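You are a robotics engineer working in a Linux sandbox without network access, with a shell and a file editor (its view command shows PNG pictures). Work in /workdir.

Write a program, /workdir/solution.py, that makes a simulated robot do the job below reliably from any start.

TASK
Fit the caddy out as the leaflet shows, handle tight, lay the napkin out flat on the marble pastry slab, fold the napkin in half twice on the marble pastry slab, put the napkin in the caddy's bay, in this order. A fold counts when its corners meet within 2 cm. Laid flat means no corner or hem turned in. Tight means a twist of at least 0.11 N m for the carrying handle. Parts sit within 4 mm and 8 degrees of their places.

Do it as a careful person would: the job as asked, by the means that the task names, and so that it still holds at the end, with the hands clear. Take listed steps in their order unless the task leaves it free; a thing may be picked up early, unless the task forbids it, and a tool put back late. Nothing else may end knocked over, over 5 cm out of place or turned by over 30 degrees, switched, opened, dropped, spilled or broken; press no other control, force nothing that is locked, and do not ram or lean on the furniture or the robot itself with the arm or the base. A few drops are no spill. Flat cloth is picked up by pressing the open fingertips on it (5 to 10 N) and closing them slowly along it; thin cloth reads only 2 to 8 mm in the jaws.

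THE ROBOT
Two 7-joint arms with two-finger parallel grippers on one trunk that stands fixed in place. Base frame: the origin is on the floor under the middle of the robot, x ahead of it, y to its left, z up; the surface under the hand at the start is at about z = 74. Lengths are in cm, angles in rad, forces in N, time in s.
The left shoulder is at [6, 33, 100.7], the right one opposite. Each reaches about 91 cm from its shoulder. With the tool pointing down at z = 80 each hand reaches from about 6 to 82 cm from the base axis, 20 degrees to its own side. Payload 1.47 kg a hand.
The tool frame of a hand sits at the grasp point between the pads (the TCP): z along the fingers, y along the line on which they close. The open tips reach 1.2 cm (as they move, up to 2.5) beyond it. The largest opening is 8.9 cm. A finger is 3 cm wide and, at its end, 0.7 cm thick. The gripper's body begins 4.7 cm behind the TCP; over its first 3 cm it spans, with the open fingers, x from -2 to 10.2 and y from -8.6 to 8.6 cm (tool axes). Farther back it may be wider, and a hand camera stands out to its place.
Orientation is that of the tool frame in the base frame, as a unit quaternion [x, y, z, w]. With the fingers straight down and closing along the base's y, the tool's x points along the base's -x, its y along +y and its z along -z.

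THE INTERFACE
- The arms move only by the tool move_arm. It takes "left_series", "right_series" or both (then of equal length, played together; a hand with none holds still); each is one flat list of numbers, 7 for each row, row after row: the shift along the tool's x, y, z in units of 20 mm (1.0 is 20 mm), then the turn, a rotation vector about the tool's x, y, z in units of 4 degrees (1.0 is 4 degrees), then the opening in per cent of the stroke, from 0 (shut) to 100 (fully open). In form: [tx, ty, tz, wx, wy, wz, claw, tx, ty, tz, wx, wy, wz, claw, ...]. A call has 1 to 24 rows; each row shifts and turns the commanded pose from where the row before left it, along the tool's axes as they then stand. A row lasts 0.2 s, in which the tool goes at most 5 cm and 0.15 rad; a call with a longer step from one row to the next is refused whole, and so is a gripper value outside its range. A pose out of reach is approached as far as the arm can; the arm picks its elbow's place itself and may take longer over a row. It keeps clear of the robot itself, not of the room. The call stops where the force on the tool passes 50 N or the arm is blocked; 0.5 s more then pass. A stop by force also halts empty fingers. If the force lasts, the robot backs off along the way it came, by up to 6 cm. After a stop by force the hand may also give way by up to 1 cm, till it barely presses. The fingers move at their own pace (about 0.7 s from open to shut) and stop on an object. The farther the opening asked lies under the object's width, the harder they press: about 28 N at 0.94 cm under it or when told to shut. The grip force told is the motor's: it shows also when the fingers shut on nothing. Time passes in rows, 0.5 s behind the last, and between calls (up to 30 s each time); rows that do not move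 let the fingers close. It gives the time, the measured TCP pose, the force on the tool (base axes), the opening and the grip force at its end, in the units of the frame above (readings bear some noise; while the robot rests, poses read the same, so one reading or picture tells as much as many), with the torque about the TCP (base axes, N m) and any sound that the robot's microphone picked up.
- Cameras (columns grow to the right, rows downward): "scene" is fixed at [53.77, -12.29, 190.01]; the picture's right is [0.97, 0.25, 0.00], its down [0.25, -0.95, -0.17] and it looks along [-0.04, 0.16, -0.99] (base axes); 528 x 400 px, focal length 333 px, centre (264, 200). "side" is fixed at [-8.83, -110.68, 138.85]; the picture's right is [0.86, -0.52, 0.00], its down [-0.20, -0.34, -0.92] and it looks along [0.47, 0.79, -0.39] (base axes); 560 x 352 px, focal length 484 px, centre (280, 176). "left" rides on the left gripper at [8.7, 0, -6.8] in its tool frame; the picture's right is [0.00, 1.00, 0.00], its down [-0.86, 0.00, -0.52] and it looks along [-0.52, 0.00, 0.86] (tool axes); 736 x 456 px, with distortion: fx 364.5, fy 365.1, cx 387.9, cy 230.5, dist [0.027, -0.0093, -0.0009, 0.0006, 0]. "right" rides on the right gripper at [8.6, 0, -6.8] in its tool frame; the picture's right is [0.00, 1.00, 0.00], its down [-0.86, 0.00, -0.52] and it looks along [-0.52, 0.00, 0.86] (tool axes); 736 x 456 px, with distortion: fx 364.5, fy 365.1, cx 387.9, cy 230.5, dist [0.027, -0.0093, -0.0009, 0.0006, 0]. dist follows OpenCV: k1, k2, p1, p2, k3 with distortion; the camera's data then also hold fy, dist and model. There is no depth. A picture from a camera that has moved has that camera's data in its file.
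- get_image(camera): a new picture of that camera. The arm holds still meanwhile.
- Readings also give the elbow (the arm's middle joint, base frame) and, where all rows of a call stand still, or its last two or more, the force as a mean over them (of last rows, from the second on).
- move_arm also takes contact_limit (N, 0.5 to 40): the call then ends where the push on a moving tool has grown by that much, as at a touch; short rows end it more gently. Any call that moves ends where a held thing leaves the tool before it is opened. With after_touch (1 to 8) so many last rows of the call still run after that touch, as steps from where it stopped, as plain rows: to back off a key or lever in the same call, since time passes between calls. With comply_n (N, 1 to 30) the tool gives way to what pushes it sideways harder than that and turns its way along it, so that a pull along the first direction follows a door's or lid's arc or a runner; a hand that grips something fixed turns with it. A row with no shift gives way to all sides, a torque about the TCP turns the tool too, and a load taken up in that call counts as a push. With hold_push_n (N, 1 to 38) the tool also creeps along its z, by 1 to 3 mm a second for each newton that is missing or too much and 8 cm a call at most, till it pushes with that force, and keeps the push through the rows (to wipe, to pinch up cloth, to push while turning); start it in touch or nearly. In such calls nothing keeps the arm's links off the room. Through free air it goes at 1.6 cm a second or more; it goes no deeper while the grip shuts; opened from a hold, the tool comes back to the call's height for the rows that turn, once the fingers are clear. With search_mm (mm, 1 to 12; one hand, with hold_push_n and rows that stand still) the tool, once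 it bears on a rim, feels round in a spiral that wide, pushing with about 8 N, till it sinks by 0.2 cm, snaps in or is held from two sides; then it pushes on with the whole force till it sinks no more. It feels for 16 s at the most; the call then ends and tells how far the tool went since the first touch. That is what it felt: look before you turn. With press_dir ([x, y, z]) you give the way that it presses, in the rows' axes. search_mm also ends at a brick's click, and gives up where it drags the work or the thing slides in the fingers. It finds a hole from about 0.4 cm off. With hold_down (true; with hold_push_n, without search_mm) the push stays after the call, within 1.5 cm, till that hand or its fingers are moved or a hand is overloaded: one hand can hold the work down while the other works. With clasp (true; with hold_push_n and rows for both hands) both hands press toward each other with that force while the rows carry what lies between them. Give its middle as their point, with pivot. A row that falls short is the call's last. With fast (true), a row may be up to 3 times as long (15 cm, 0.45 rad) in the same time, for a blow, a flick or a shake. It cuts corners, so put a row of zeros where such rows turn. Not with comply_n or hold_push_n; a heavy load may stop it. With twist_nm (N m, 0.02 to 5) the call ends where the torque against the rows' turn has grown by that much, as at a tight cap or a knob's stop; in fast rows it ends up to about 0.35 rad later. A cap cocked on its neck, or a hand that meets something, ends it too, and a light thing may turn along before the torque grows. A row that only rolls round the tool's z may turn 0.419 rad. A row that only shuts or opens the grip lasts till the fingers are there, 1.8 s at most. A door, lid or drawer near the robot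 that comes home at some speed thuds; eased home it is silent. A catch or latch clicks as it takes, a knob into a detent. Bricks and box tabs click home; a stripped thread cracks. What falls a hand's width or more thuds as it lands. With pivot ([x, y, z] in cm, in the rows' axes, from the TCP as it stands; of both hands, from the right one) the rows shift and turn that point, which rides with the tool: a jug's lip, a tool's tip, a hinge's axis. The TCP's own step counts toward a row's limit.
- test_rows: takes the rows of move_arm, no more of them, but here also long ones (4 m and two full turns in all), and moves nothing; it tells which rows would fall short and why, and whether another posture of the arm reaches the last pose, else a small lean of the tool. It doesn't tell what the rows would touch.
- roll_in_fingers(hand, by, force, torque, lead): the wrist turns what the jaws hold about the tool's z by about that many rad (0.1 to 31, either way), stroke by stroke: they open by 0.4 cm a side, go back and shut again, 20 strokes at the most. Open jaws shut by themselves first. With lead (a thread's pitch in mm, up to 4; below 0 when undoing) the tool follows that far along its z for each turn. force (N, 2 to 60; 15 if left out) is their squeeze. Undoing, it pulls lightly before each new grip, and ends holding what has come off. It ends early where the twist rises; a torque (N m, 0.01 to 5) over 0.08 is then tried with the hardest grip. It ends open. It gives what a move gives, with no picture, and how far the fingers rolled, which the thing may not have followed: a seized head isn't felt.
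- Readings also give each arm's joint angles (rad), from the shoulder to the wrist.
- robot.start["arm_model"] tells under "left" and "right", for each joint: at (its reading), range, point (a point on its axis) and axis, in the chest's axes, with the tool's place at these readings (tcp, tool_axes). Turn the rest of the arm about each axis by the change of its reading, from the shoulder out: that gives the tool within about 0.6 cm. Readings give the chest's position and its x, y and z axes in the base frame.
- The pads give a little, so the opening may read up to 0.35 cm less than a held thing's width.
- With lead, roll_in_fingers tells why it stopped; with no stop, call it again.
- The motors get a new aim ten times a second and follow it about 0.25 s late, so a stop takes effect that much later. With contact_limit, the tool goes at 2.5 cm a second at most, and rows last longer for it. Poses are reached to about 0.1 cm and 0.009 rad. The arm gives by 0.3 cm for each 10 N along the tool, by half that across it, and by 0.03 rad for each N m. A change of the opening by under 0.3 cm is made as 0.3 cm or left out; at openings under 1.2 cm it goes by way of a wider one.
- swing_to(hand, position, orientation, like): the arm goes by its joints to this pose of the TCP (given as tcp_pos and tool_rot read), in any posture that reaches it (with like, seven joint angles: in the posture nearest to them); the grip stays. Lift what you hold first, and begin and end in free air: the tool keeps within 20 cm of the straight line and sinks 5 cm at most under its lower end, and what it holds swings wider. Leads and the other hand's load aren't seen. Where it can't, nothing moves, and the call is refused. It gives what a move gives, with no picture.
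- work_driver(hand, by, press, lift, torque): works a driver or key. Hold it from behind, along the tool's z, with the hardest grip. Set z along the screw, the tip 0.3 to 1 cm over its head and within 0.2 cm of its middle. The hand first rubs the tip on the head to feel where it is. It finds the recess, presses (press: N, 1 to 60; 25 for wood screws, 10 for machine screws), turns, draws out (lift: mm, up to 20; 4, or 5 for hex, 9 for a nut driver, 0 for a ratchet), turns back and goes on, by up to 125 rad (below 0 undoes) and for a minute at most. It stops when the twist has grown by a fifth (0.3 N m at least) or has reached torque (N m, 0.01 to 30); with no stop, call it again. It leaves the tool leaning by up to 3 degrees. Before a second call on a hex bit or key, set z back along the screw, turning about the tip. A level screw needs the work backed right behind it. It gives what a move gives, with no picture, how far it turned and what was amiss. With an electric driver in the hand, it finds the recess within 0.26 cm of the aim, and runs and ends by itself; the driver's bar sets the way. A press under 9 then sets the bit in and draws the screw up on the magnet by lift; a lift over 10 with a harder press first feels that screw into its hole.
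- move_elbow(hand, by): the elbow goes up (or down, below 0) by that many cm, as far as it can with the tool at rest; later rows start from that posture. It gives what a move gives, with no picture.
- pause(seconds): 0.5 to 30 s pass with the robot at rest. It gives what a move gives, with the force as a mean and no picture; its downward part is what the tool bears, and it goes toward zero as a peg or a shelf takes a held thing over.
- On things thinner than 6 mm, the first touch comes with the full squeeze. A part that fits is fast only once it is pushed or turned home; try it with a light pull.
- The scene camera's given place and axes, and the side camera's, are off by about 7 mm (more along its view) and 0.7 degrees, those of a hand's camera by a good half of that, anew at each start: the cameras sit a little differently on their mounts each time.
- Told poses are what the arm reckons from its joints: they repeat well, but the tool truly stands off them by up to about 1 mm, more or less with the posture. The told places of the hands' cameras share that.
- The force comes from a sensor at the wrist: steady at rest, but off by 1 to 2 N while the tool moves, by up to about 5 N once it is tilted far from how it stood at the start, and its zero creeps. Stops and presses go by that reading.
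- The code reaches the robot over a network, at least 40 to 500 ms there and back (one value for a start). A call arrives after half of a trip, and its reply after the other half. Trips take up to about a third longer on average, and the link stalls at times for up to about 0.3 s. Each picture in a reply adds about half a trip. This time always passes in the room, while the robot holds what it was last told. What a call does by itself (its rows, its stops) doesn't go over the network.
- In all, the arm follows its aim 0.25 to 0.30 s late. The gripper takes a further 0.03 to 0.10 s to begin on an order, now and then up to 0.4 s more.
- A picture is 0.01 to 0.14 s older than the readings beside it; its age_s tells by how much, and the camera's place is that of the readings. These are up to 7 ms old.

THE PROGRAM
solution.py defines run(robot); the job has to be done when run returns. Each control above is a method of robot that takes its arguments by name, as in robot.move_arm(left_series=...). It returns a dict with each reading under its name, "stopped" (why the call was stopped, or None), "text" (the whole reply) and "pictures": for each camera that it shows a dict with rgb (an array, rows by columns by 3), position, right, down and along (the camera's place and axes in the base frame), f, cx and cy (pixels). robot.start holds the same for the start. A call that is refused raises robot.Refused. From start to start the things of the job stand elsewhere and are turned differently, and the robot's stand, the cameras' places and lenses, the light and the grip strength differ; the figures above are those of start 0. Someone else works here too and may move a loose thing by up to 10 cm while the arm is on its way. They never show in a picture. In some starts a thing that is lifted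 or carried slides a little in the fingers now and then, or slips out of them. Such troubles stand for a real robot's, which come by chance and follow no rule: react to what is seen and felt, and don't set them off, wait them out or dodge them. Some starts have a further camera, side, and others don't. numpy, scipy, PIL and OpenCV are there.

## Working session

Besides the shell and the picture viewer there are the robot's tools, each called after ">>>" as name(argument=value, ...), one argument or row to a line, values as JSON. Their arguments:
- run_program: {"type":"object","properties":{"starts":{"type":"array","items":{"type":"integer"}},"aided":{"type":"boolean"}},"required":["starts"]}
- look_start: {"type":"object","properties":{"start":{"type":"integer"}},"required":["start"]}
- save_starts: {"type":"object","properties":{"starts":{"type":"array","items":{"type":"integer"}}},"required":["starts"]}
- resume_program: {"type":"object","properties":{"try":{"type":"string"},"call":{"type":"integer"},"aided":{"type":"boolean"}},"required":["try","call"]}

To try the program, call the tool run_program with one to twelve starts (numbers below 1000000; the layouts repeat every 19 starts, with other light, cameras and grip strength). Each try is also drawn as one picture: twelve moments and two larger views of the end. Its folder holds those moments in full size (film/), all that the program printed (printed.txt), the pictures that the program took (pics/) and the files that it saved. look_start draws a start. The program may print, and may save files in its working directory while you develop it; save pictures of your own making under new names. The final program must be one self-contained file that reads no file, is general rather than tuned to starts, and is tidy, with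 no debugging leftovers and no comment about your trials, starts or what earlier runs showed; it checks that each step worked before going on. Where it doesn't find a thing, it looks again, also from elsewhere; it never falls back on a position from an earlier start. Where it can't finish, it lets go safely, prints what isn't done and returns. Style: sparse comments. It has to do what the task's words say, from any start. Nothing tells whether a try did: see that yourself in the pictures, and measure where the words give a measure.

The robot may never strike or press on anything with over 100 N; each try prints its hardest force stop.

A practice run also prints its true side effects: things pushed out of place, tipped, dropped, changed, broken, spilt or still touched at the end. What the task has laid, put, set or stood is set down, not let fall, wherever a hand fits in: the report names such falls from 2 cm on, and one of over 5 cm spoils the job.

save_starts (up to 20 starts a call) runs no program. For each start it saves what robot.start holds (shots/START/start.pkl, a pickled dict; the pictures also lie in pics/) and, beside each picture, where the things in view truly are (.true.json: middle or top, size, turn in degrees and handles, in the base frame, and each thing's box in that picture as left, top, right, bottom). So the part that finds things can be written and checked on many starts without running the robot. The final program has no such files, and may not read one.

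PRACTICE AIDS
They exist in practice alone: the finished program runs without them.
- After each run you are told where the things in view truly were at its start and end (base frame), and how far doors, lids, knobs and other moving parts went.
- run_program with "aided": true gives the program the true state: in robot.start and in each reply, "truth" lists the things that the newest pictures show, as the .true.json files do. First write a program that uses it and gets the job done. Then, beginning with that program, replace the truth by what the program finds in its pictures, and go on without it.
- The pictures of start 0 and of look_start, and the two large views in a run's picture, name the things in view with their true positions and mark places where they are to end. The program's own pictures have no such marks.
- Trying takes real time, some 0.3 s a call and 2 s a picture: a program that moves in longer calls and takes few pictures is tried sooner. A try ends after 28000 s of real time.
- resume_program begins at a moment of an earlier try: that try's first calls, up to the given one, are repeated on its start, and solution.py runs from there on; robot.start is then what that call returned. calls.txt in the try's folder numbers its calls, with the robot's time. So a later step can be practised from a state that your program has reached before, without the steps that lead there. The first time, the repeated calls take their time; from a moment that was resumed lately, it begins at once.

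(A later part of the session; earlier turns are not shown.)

View /tmp/a.png

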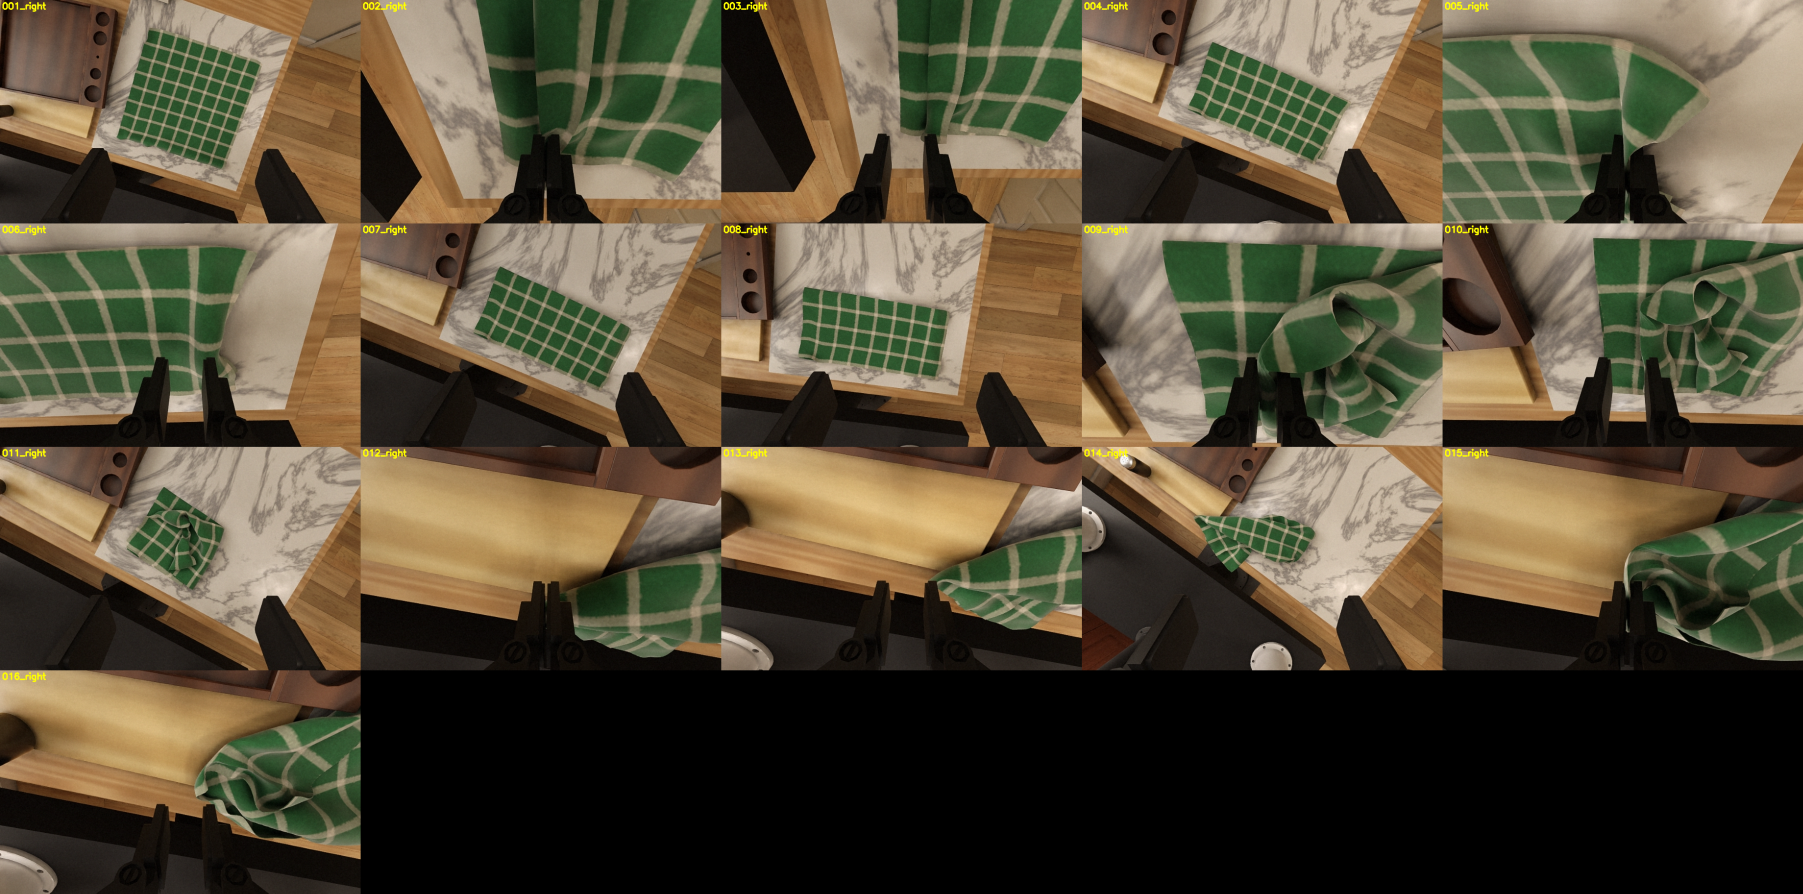

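```bash
cd /workdir; wc -l src/*.py; cat src/cloth_do.py
```

```text
   531 src/cloth_do.py
   439 src/cloth_do_044.py
   209 src/cloth_see.py
   432 src/core.py
    31 src/dbg.py
    32 src/dbgc.py
     9 src/e1.py
    32 src/exp1.py
    28 src/exp10.py
    16 src/exp2.py
    13 src/exp3.py
    47 src/exp4.py
     9 src/exp5.py
    21 src/exp6.py
    19 src/exp7.py
    34 src/exp8.py
    18 src/exp9.py
   354 src/old_cloth_do.py
   379 src/parts_do.py
   236 src/parts_see.py
    13 src/res.py
   182 src/room.py
   165 src/survey.py
    83 src/xl.py
   162 src/xlib.py
  3494 total
# ---------------------------------------------------------------- handling the napkin

LOOSE = 25.0
INSET, FRONT = 2.2, 2.0
RIDGE_LEANS = np.linspace(-0.36, 0.36, 7)
DENT = 1.0
VARIANTS = {"A": dict(bite=2.4, width=4.0, tilt=0.02, pinned=False), "B": dict(bite=3.7, width=3.4, tilt=0.003, pinned=True),
            "C": dict(bite=3.4, width=4.0, tilt=0.022, pinned=True), "D": dict(bite=4.3, width=4.0, tilt=0.003, pinned=False),
            "E": dict(bite=2.6, width=3.4, tilt=0.024, pinned=True),
            "F": dict(bite=3.6, width=4.4, tilt=0.04), "G": dict(bite=5.0, width=5.8, tilt=0.032), "H": dict(bite=4.3, width=5.1, tilt=0.036),
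            "I": dict(bite=2.6, width=3.6, tilt=0.07), "J": dict(bite=3.6, width=4.6, tilt=0.065), "K": dict(bite=5.0, width=6.0, tilt=0.055)}


class Hold:
    """A way to set fingers down across an edge of the napkin, of one hand or of two that stand `span` apart.

    The inner finger stands `bite` inside the edge when the jaws are `width` open; pinned, it stays there as they move.
    The frame lies between the shut fingertips, with x outward. The cloth is drawn along x (sense 1) or against it
    (sense -1, which turns it over). A tilt lowers the outer finger.
    """

    def __init__(self, kind, edge, out, bite, width=4.0, pinned=True, tilt=0.0, span=0.0, sense=1, layers=1):
        self.kind, self.depth = kind, bite - (not pinned) * width / 2
        self.frame = Rect(edge - self.depth * out, bearing(out))
        self.points = np.array([(0, span / 2), (0, -span / 2)] if span else [(0, 0)], float)
        self.width, self.pinned, self.tilt, self.span, self.sense = width, pinned, tilt, span, sense
        self.thinnest = 0.06 if layers == 1 else 0.28
        self.tag = bite, width, pinned, tilt

    def spreading(self, outline, needs):
        """Notes the outline that the lay should give, and the pairs of places that the next step will need."""
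        self.outline = np.multiply(outline, (self.sense, 1.0))
        self.needs = [np.multiply(pairs, (self.sense, 1.0)) for pairs in needs]
        self.hang = abs(self.outline[:, 0]).max()
        return self

    def like(self, other):
        return (self.kind == other.kind and norm(self.frame.centre - other.frame.centre) < 4
                and abs(wrap(self.frame.angle - other.frame.angle)) < 0.4)


def sheet(front, aside=0.0):
    return Rect((front - SIDE / 2, aside), 0, (SIDE, SIDE)).corners()


def whole(hold, front):
    """A hold that leaves the whole napkin open, with its leading hem at `front`."""
    a, b, c, d = Rect((front - SIDE / 2, 0), 0, [SIDE - 7] * 2).corners()
    return hold.spreading(sheet(front), [[(a, b), (c, d)], [(b, c), (d, a)]])


def by_tip(place, out, bite, sense):
    end = FRONT - SIDE * math.sqrt(2)
    return Hold("tip", place, out, bite, pinned=False, tilt=0.008, sense=sense).spreading(
        [(FRONT, 0), (end + 15, 12), (end, 0), (end + 15, -12)],
        [[[(end + 3, 0), (end + 13, 10 * side)] for side in (-1, 1)]])


def by_hem(hem, sense, pinch, inset=INSET):
    span = min(hem.length, SIDE) - 2 * inset
    hold = Hold("hem" if hem.length > SIDE - 3.5 else "part", hem.ends.mean(0), -hem.inward, span=span, sense=sense, **pinch)
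    front = pinch["bite"] - 0.4
    if hold.kind == "hem":
        return whole(hold, front)
    side = 1 if hem.corner[1] > hem.corner[0] else -1
    near = side * (span / 2 + inset)
    return hold.spreading(sheet(front, near - side * SIDE / 2), [[[(front - INSET, near), (front - SIDE + INSET, near)]]])


def by_stroke(place, out, bite, beyond, span=0.0):
    return [(-short, Hold("stroke", place, out, bite, min(bite + beyond, 8.4) - short, tilt=-0.01, span=span))
            for short in (0, 1, 2)]


def ways_to_spread(cloth, deeper, pinch):
    """Holds that may open the napkin further, each with its worth."""
    for sense in (1, -1):
        for hem in cloth.hems:
            if hem.length > 13:
                worth = 20 + 5 * sum(hem.corner) if hem.length > SIDE - 3.5 else 0.55 * hem.length - 1 + 3 * sum(hem.corner)
                yield worth, by_hem(hem, sense, pinch)
        for likeness, place, out in cloth.tips():
            yield 5 * likeness + 0.3 * (norm(place - cloth.centre) - 20), by_tip(place, out, 4.0 + deeper, sense)


def ways_to_turn(cloth, pinch, inset):
    """Holds that lay the nearly open napkin anew, by a hem with few dents and best with the other side up."""
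    dents = np.array([depth for depth, _, _ in cloth.dents] * 2)
    for index, edge in enumerate(cloth.edges):
        for sense in (1, -1):
            gaps = np.linalg.norm(cloth.outline[:, None] - np.linspace(*edge.ends, 7)[1:-1], axis=-1).min(0)
            yield (26 - 5 * sense - 1.5 * dents[3 * index:3 * index + 4].sum() / 2 - 2 * gaps.max(),
                   by_hem(edge, sense, pinch, inset))


class Napkin:
    """Lays the napkin out, folds it twice and stows it; a look after each move tells how far it has come.

    A path is a list of (frame of the hold, height of the fingertips, key); the hands' leans are chosen at whole keys.
    """

    def __init__(self, rig, room, slab, caddy):
        self.rig, self.room, self.slab, self.caddy = rig, room, slab, caddy
        self.table = Rect(slab.centre + (4, 4), slab.angle, slab.size + 8)
        self.bay = Rect(caddy.world(BAY_CENTRE), caddy.angle, BAY)
        self.centre, self.spines = slab.centre + (10, 0), []
        self.idle, self.widest, self.dented = 0, 0.0, np.inf
        self.chance, self.eases, self.barred = np.random.default_rng(int(1000 * rig.table)), {}, []

    def floor(self, xy):
        return self.rig.table + (CADDY_TOP - BAY_DEPTH) * (self.caddy.margin(xy) > 0)

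    def look(self):
        rig, slab = self.rig, self.slab
        height = 42 if self.spines else 52
        for spot in (self.centre, slab.centre, self.bay.centre, slab.centre + (20, 0), slab.centre + (20, 30)):
            hand, other = HANDS[::1 if spot[1] > 8 else -1]
            self.room.park(other)
            views, aim, cloth = [], spot, None
            while len(views) < 3 and (cloth is None or len(cloth.cut)):
                out = ray(rig.outward(hand, aim))
                views.append(self.room.view(hand, aim + 4 * out, height, -4 * out))
                try:
                    cloth = Cloth(views, spot, self.floor(spot) + 0.2 + 0.25 * len(self.spines), slab)
                except Failed:
                    break
                spot = self.centre = cloth.centre
                aim = (spot + cloth.cut.mean(0)) / 2 if len(cloth.cut) else spot
            if hand == "left":
                self.room.park(hand)
            if cloth:
                return cloth
        raise Failed("the napkin was not found")

    # -------- planning

    def grips(self, hold, hands, frame, z):
        """Fingertips, heading and wrist angle of each hand when the hold stands at `frame`."""
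        grips = {}
        for hand, (point, side) in hands.items():
            before, tips = hold.frame.world(point), at(frame.world(point), z)
            start, spin = hold.frame.angle + side, wrap(frame.angle - hold.frame.angle)
            outward = self.rig.outward(hand, before)
            wrist = wrap(start - outward) + spin - wrap(self.rig.outward(hand, tips) - outward)
            grips[hand] = tips, start + spin, wrist
        return grips

    def posture(self, hold, hands, frame, z):
        """The room left and the hands' axes. On the table the fingers lean only along the edge."""
        height = z - self.floor(frame.centre)
        down, out = height < 0.1, ray(frame.angle)

        def leans(hand, tips, heading):
            away = ray(self.rig.outward(hand, tips))
            # Under load the arm sags so that the finger nearer to its shoulder bears more.
            ways = np.outer(RIDGE_LEANS, ray(heading)) - down * (hold.tilt + 0.007 * out @ away) * out
            if not down:
                ways = np.concatenate([ways, np.outer(np.linspace(0.1, 0.2 + 0.07 * min(height, 15), 6), away)])
            return np.stack([np.linalg.norm(ways, axis=1), np.arctan2(ways[:, 1], ways[:, 0])], 1)

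        frame = Rect(frame.centre + down * hold.pinned * hold.width / 2 * out, frame.angle)
        return self.room.postures(self.grips(hold, hands, frame, z), leans, finger_shape(hold.width if down else 1.5),
                                  5.0 if height < 5 else 0.5)

    def shares(self, hold):
        """The ways to share out a hold among the hands as (room left, hands), best first."""
        ways = [dict(zip(hands, zip(hold.points, sides))) for hands in itertools.permutations(HANDS[::-1], len(hold.points))
                for sides in itertools.product((np.pi / 2, -np.pi / 2), repeat=len(hands))]
        ways = [(self.posture(hold, hands, hold.frame, self.floor(hold.frame.centre))[0], hands) for hands in ways]
        return sorted(ways, key=lambda way: -way[0])

    def ease(self, first, second):
        """How well the hands can take hold at two places."""
        key = frozenset(map(tuple, np.round([first, second])))
        if key not in self.eases:
            hold = Hold("", (first + second) / 2, across(unit(first - second)), 2, pinned=False, span=norm(first - second))
            self.eases[key] = self.shares(hold)[0][0] - 2.5 * unit(first - second)[0] ** 2
        return self.eases[key]

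    def goals(self, hold):
        """Frames at which a hold may end so that the napkin lies well, each with its merit."""
        exact, drawn = hold.kind in ("hem", "slide"), hold.kind != "slide"
        area, least, ample = (self.slab, 1.5, 1.5) if exact else (self.table, 0.0, 3.5)
        middle, back = hold.outline.mean(0), np.array([-hold.sense * drawn, 0])
        rim = np.concatenate(np.linspace(hold.outline, np.roll(hold.outline, 1, 0), 4, False))
        passed = np.concatenate([rim, rim + 2.5 * back])
        places = self.slab.centre + lattice(*[np.arange(-14.5, 14.6, 1.0)] * 2)
        for angle in self.slab.angle + np.radians(np.arange(0, 360, 90 if exact else 15)):
            turned, spin = Rect((0, 0), angle), abs(wrap(angle - hold.frame.angle))
            if spin > (1.9 if drawn else 0.8):
                continue
            centres = places - turned.world(middle)
            swept = at(centres[:, None] + turned.world(passed), self.rig.table)
            room = np.min([area.margin(centres[:, None] + turned.world(hold.outline)).min(1) - least,
                           self.table.margin(centres[:, None] + turned.world(hold.points + (hold.hang + 5) * back)).min(1) - 2,
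                           self.room.distance(swept).min(1) - 0.1, -self.caddy.margin(swept).max(1) - 1.5], 0)
            merit = (np.sqrt(np.clip(room, 0, ample)) - 0.2 * spin
                     - 0.1 * np.linalg.norm(places - self.rig.shoulder["left"][:2], axis=1))
            merit[room < 0] = -np.inf
            for _ in range(10 if exact else 4):
                best = np.argmax(merit)
                if merit[best] > -np.inf:
                    goal = Rect(centres[best], angle)
                    ease = max(min(self.ease(*goal.world(pair)) for pair in pairs) for pairs in hold.needs)
                    yield 6 + merit[best] + max(ease, -5), goal
                merit[np.linalg.norm(places - places[best], axis=1) < 0.9 + 0.6 * ample] = -np.inf

    def lays(self, hold):
        """Paths that hang the napkin up and draw it out on the slab."""
        return [(merit, self.drawn_out(hold, goal)) for merit, goal in self.goals(hold)]

    def drawn_out(self, hold, goal):
        run, top, source = hold.hang + 5, hold.hang + 2, self.floor(hold.frame.centre)
        over = source > self.rig.table
        spin = wrap(goal.angle - hold.frame.angle)
        shift = goal.world((-hold.sense * run, 0)) - hold.frame.centre
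        path = [(Rect(hold.frame.centre + ramp(t, 0.4 * over, 1) * shift, hold.frame.angle + ramp(t, 0.33, 1) * spin),
                 source + (self.rig.table + top + 4 * over - source) * ramp(t, 0, 0.6 - 0.2 * over), t)
                for t in np.linspace(0, 1, 11)[1:]]
        slope = np.array([(0, 3.2), (3, 4.2), (hold.hang - 4, hold.hang - 3), (run, top)]).T
        return path + [(Rect(goal.world((-hold.sense * left, 0)), goal.angle), self.rig.table + np.interp(left, *slope),
                        2 - left / run) for left in np.linspace(run, 0, math.ceil(run / 3) + 1)[1:]]

    def arc(self, hold, cloth, short):
        """The path that carries an edge over and lays it on the opposite one."""
        edge = max(cloth.edges, key=lambda edge: edge.inward @ ray(hold.frame.angle))
        shift = edge.ends.mean(0) + (hold.depth + short) * edge.inward - hold.frame.centre
        path, spin = [], wrap(bearing(edge.inward) - hold.frame.angle)
        for t in np.linspace(0, 1, 13)[1:]:
            height = (14.5 - 0.7 * hold.depth) * (0.7 * (1 - abs(2 * t - 1)) + 0.3 * abs(math.sin(np.pi * t)) ** 0.7)
            height = height if t <= 0.5 else 2.5 + 0.8 * height
            path.append((Rect(hold.frame.centre + t * shift, hold.frame.angle + t * spin), self.rig.table + height, 2 * t))
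        return [(0, path)]

    def into_bay(self, hold):
        """Paths that let the hanging packet trail over the caddy's side wall and down into the bay."""
        source, floor = self.floor(hold.frame.centre), self.floor(self.bay.centre)
        lift = [(Rect(hold.frame.world((-back, 0)), hold.frame.angle), source + height, key)
                for back, height, key in ((2, 7, 1), (7, 13, 1.4), (11, 16, 1.7))]
        for bearing_, cruise in itertools.product(self.bay.angle + np.array([0, np.pi]), (23, 33)):
            way, angle = ray(bearing_), bearing_ + np.pi * (hold.sense < 0)
            start, spin = lift[-1][0].centre, wrap(angle - hold.frame.angle)
            end = self.bay.centre - 16 * way
            flight = [(Rect(start + t * (end - start), hold.frame.angle + t * spin), self.rig.table + cruise, 2 + t)
                      for t in np.linspace(0, 1, 9)]
            lowest = np.array([at(frame.world([(0, -8), (0, 0), (0, 8)]), z - 16) for frame, z, _ in flight])
            descent = [(Rect(self.bay.centre + (ahead + 1.6 - hold.depth) * way, angle), floor + height, key) for ahead, height, key in
                       ((-16, 17, 4), (-13, 15.2, 4.3), (-8, 13.5, 4.6), (-3, 11.3, 5), (2, 7.6, 5.5), (6.5, 2.5, 6))]
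            if self.room.distance(lowest).min() > 2.0:
                yield -0.1 * (cruise - 23) - 0.3 * abs(spin), lift + flight + descent
< truncated lines 278-289 >
...)
            for station, (frame, z, key) in zip(stations, path):
                tips, heading, _ = self.grips(hold, hands, frame, z)[hand]
                axes = turn([np.interp(key, range(len(swings)), column) for column in swings.T]) @ tool(heading)
                station[hand] = tips - TIP * axes[:, 2], axes
            positions, axes = (np.array(column) for column in zip(*[station[hand] for station in stations]))
            score = min(score, self.room.margins(hand, positions, axes, finger_shape(0)).min() + 0.5)
        return score, stations

    def leaving(self, station, way, ahead, up, grip):
        return {hand: (*self.rig.in_reach(hand, position + at(ahead * way, up), axes), grip)
                for hand, (position, axes, *_) in station.items()}

    def doable(self, stations, way):
        rig = self.rig
        order = sorted(HANDS[::-1], key=lambda hand: hand in stations[0])
        before = [{hand: rig.in_reach(hand, stations[0][hand][0] + 9 * UP, stations[0][hand][1])
                   if hand in stations[0] else rig.parked(hand)} for hand in order]
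        after = [self.leaving(stations[-1], way, 3, 4, None), {"left": rig.parked("left")}]
        return rig.possible(before + stations + after)

    def choose(self, options, paths, test=True):
        """The best of the (worth, hold) options that can be done, as (merit, hold, path, stations)."""
        best = (-np.inf,)
        for worth, hold in sorted(options, key=lambda option: -option[0]):
            if worth + 3 * AMPLE + 2 < best[0] or any(hold.like(other) for other in self.barred):
                continue
            shares = self.shares(hold)
            for merit, path in sorted(paths(hold) if shares[0][0] > 0 else [], key=lambda option: -option[0]):
                for bound, hands in shares:
                    least = max((best[0] + 0.1 - worth - merit) / 2, 0)
                    score, stations = self.route(hold, hands, path, least) if bound > least else (least, None)
                    if score > least and (not test or self.doable(stations, hold.sense * ray(path[-1][0].angle))):
                        best = worth + merit + 2 * score, hold, path, stations
        return best

    # -------- moving

    def opened(self, hold, station, width):
        """The poses and grips that set the fingertips on the surface, `width` apart."""
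        poses = {}
        for hand, (position, axes) in station.items():
            tips = position + TIP * axes[:, 2] + at(hold.pinned * width / 2 * ray(hold.frame.angle), FINGER * abs(axes[2, 0]))
            poses[hand] = tips - tip_length(width) * axes[:, 2], axes, percent(width)
        return poses

    def rub(self, stations, force):
        """Sets the fingertips down at the first station, and takes them through the others while they press."""
        rig, first = self.rig, stations[0]
        for hand in sorted(HANDS[::-1], key=lambda hand: hand in first):
            if hand in first:
                self.room.reach(hand, (first[hand][0] + 3 * UP, first[hand][1]), first[hand][2])
            else:
                self.room.park(hand)
        rig.move([{hand: (position + 0.3 * UP, axes) for hand, (position, axes, _) in first.items()}], 1.0, contact_limit=4)
        for part in ([first] * 5, stations + stations[-1:] * 2):
            with suppress(Slipped):
                rig.play({hand: rig.rows([station[hand] for station in part]) for hand in first}, hold_push_n=force)

    def lift_off(self, hands):
        self.glide([{hand: (self.rig.pose(hand)[0] + 4 * UP,) for hand in hands}], 2)

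    def stroke(self, hold, path, stations):
        """Pins the cloth with one finger while the other sweeps outward over it."""
        self.rub([self.opened(hold, stations[0], width) for width in np.linspace(0, hold.width, int(hold.width / 0.5))], 5)
        self.lift_off(stations[0])

    def slide(self, hold, path, stations):
        self.rub([self.opened(hold, station, hold.width) for station in stations], 5)
        self.lift_off(stations[0])
        self.centre = path[-1][0].centre
        self.barred.clear()

    def holding(self, hold, hands):
        log(self.rig, 'widths', [self.rig.width(h) for h in hands])
        return all(self.rig.width(hand) > hold.thinnest for hand in hands)

    def glide(self, stations, step):
        """Moves on through the stations, also after a slip."""
        try:
            self.rig.move(stations, step)
        except Slipped:
            gaps = [sum(norm(pose[0] - self.rig.pose(hand)[0]) for hand, pose in station.items()) for station in stations]
            self.glide(stations[int(np.argmin(gaps)):], step)

    def let_go(self, way):
        """Opens the fingers a little above the surface and draws them off, so that the edge falls flat."""
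        rig = self.rig
        station = {hand: rig.pose(hand) for hand in HANDS if rig.grip[hand] < 5}
        station = {hand: (at(position, max(position[2], self.floor(position) + TIP + 2 * (rig.width(hand) > 0.06))), axes)
                   for hand, (position, axes) in station.items()}
        if station:
            self.glide([station], 2)
            with suppress(Slipped):
                rig.move([{hand: (None, None, LOOSE) for hand in station} | {"rows": 3}])
            self.glide([self.leaving(station, way, 3, 4, LOOSE)], 2)

    def put_down(self):
        """Lowers what is still held until the fingers bear, and lets go."""
        rig = self.rig
        for hand in HANDS:
            position = rig.pose(hand)[0]
            if rig.grip[hand] < 5 and rig.width(hand) > 0.06:
                with suppress(Halted):
                    rig.go(hand, (at(position, self.floor(position) + TIP + 3),), step=0.5, contact_limit=4)
        with suppress(Halted):
            self.let_go(np.zeros(2))

    def carry(self, hold, path, stations):
        """Pinches the cloth up and takes it along the path."""
        self.rub([self.opened(hold, stations[0], width) for width in np.linspace(hold.width, 0, int(hold.width / 0.4))], 7)
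        hands, step, self.dented = list(stations[0]), 3.0 if hold.kind in ("fold", "stow") else 4.5, np.inf
        trial = 3 + (hold.kind == "stow")
        if self.holding(hold, hands):
            self.glide(stations[1:trial], step)
            if self.holding(hold, hands):
                hung = next(i for i, (_, _, key) in enumerate(path, 2) if key > (3.99 if hold.kind == "stow" else 0.99))
                self.glide(stations[trial:hung], step)
                if hold.kind != "fold":
                    self.rig.call("pause", seconds=1.0)
                self.glide(stations[hung:], 2.0 if hold.kind == "stow" else step)
                self.holding(hold, hands)
                return self.finish(hold, path[-1][0])
            self.glide([{hand: (position + 2.5 * UP, axes) for hand, (position, axes) in station.items()}
                        for station in stations[trial - 2::-1]], step)
        self.let_go(np.zeros(2))
        if hold.kind in ("fold", "stow"):
            self.smooth(hold.frame.world((hold.depth, 0)), ray(hold.frame.angle), hold.depth + 1.5, 0.3, hold.span)

    def finish(self, hold, frame):
        """Lets go at the end of a path, and strokes out the edge that was held."""
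        way = hold.sense * ray(frame.angle)
        self.let_go(way)
        self.centre = frame.centre - {"fold": 5, "stow": 5, "tip": 20}.get(hold.kind, 14) * way
        self.spines = {"fold": self.spines + [-way], "stow": self.spines[:1] + [way]}.get(hold.kind, [])
        self.barred.clear()
        edge = frame.centre + (hold.depth + 1.0 * (hold.kind == "fold" and not hold.span)) * way
        if hold.kind == "stow" or hold.kind in ("hem", "fold") and hold.sense < 0:
            self.smooth(edge, way, 7.8, 0.3, hold.span)
        if hold.kind == "fold" and not hold.span:
            self.smooth(edge - HALF / 2 * self.spines[0], unit(way - self.spines[0]), 8.0, 0.0)

    def attempt(self, options, paths, action):
        """Does the best of the options; tells whether there was one."""
        t = time.process_time()
        plan = self.choose(options, paths)[1:]
        log_plan(self, plan, options, t)
        if plan:
            try:
                action(*plan)
            except Halted as halt:
                log(self.rig, 'HALT', halt)
                self.barred.append(plan[0])
                self.put_down()
        return bool(plan)

    # -------- the steps

    def pinch(self, names):
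        return VARIANTS[names[self.chance.integers(len(names))]]

    def spread(self, cloth, options=None):
        if options is None:
            packet = cloth.area < 0.6 * SIDE ** 2 and cloth.area > 0.85 * cloth.shape.size.prod()
            stuck = packet or self.idle % 4 == 3
            options = [option for option in ways_to_spread(cloth, self.idle % 3 * 0.8, self.pinch("ABCDE"))
                       if not stuck or option[1].kind == "tip"]
        options = [(worth + min(self.idle, 4) * self.chance.normal(), hold) for worth, hold in options]
        if not self.attempt(options, self.lays, self.carry):
            outs = [ray(angle) for angle in np.arange(0, 2 * np.pi, 0.7)]
            options = [(0, by_tip(cloth.outline[np.argmax(cloth.outline @ out)], out, 5.0, 1)) for out in outs]
            if not self.attempt(options, self.lays, self.carry):
                self.barred.clear()

    def smooth(self, place, out, bite, beyond, span=0.0):
        """Strokes the cloth out toward a place on its edge, or toward two; tells whether there was room for it."""
        def still(hold):
            return [(0, [(hold.frame, self.floor(hold.frame.centre), 0)])]

        return (self.attempt(by_stroke(place, out, bite, beyond, span), still, self.stroke)
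                or bool(span) and any([self.smooth(place + side * span * across(out), out, bite, beyond) for side in (-0.5, 0.5)]))

    def shift(self, cloth):
        """Slides the open napkin to a better place on the slab, if there is one."""
        def paths(hold):
            for merit, goal in self.goals(hold):
                way, spin = goal.centre - hold.frame.centre, wrap(goal.angle - hold.frame.angle)
                steps = np.linspace(0, 1, math.ceil(max(norm(way) / 0.8, abs(spin) / 0.05)) + 2)[1:]
                if len(steps) > 3:
                    yield merit, [(Rect(hold.frame.centre + t * way, hold.frame.angle + t * spin), self.rig.table, t) for t in steps]

        return self.attempt([(0, whole(Hold("slide", cloth.shape.centre, -edge.inward, 3.5, 7.0, False), SIDE / 2))
                             for edge in edges_of(cloth.shape)[:2]], paths, self.slide)

    def lay_out(self, cloth):
        """One move toward the napkin lying flat on the slab; when it does, the first fold."""
        if cloth.area < 0.83 * SIDE ** 2 or max(depth for depth, _, _ in cloth.dents) > 6:
            return self.spread(cloth)
        dents = [dent for dent in cloth.dents if dent[0] > DENT]
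        dented, before = sum(depth for depth, _, _ in dents), self.dented
        astray = self.slab.margin(cloth.corners).min() < 0.2 or self.room.distance(at(cloth.corners, self.rig.table)).min() < 0.5
        if astray and self.idle < 8 and self.shift(cloth):
            return
        if dents and dented < before - 0.7:
            self.dented = dented
            if any([self.smooth(place, out, max(4.8, depth + 1.5), depth) for depth, place, out in dents]):
                return
        if dents or astray or not (self.fold(cloth) or self.shift(cloth)):
            self.spread(cloth, list(ways_to_turn(cloth, self.pinch("ABCDE"), self.chance.choice([INSET, 4.5]))))

    def fold(self, cloth):
        pinch, inset = self.pinch("BCE"), self.chance.choice([1.9, 3.2])
        options = [(3 * edge.inward @ -ray(self.slab.angle),
                    Hold("fold", edge.ends.mean(0), -edge.inward, span=edge.length - 2 * inset, sense=-1, **pinch))
                   for edge in cloth.edges]
        return self.attempt(options, lambda hold: self.arc(hold, cloth, -0.3), self.carry)

    def fold_again(self, cloth):
        options, pinch = [], self.pinch(FOLD2)
        for edge in sorted(cloth.edges, key=lambda edge: edge.length)[:2]:
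            prospect = self.choose(self.by_spine(cloth.shape.centre, -edge.inward), self.into_bay, False)[0]
            options.append((max(prospect, -10), Hold("fold", edge.ends.mean(0), -edge.inward, sense=-1, layers=2, **pinch)))
        return self.attempt(options, lambda hold: self.arc(hold, cloth, 1.0), self.carry)

    def by_spine(self, middle, out):
        pinch = self.pinch(STOW)
        return [(self.chance.normal(), Hold("stow", middle, out, sense=sense, layers=4, **pinch)) for sense in (1, -1)]

    def spine(self, cloth):
        """The packet's edge along the last fold, and the open edge opposite."""
        return sorted(edges_of(cloth.shape), key=lambda edge: edge.inward @ self.spines[-1])[::3]

    def stow(self, cloth):
        edge = self.spine(cloth)[0]
        return self.attempt(self.by_spine(edge.ends.mean(0), -edge.inward), self.into_bay, self.carry)

    def unfold(self, cloth):
        """Opens a fold that came out badly, if it can by the top layer's hem."""
        edge, once, self.spines = self.spine(cloth)[1], len(self.spines) == 1, []
        pinch = dict(bite=5.6, pinned=False)
        self.spread(cloth, [(30 - 3 * sense, by_hem(edge, sense, pinch, 4.5)) for sense in (1, -1)] if once else None)

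    def misfit(self, cloth):
        """How far the outline is from that of a napkin folded as often as this one was."""
        size = np.array([HALF, SIDE if len(self.spines) == 1 else HALF])
        lengths = np.reshape([edge.length for edge in cloth.edges], (2, 2))
        return max(abs(lengths[:, np.argsort(lengths.sum(0))] - size).max(), max(dent[0] for dent in cloth.dents[::3]) - 0.3)

    def do(self):
        for _ in range(MOVES):
            cloth = self.look()
            while self.spines and self.misfit(cloth) > 4:
                self.spines.pop()
            progress = cloth.area + 2 * SIDE ** 2 * len(self.spines)
            self.idle = 0 if progress > self.widest + 30 or progress < self.widest - 400 else self.idle + 1
            self.widest = max(self.widest, progress) if self.idle else progress
            log(self.rig, 'STAGE', len(self.spines), self.idle, self.spines and self.misfit(cloth))
            if not self.spines:
                self.lay_out(cloth)
            elif self.misfit(cloth) > TIGHT or self.idle > 9:
                self.unfold(cloth)
            elif len(self.spines) == 2 and self.bay.margin(cloth.outline).min() > -0.3:
                return
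            elif not (self.fold_again if len(self.spines) == 1 else self.stow)(cloth):
                self.unfold(cloth)
        raise Failed("the napkin is not " + ("laid flat and folded", "folded a second time", "in the bay")[len(self.spines)])


MOVES, HALF, TIGHT = 30, 16.3, 1.2
FOLD2, STOW = "G", "J"
```

```bash
cd /workdir; cat c.sh x.sh build.sh
```

```text
./build.sh core survey room parts_see parts_do cloth_see cloth_do dbg dbgc exp7
./build.sh core survey room parts_see parts_do cloth_see cloth_do dbg dbgc res xl ${1:-e1}
#!/bin/bash
cd /workdir; : > solution.py
for f in "$@"; do cat src/$f.py >> solution.py; printf '\n\n' >> solution.py; done
python3 - <<'P'
s=open('/workdir/solution.py').read().rstrip()+'\n'
open('/workdir/solution.py','w').write(s); compile(s,'solution.py','exec')
P
```

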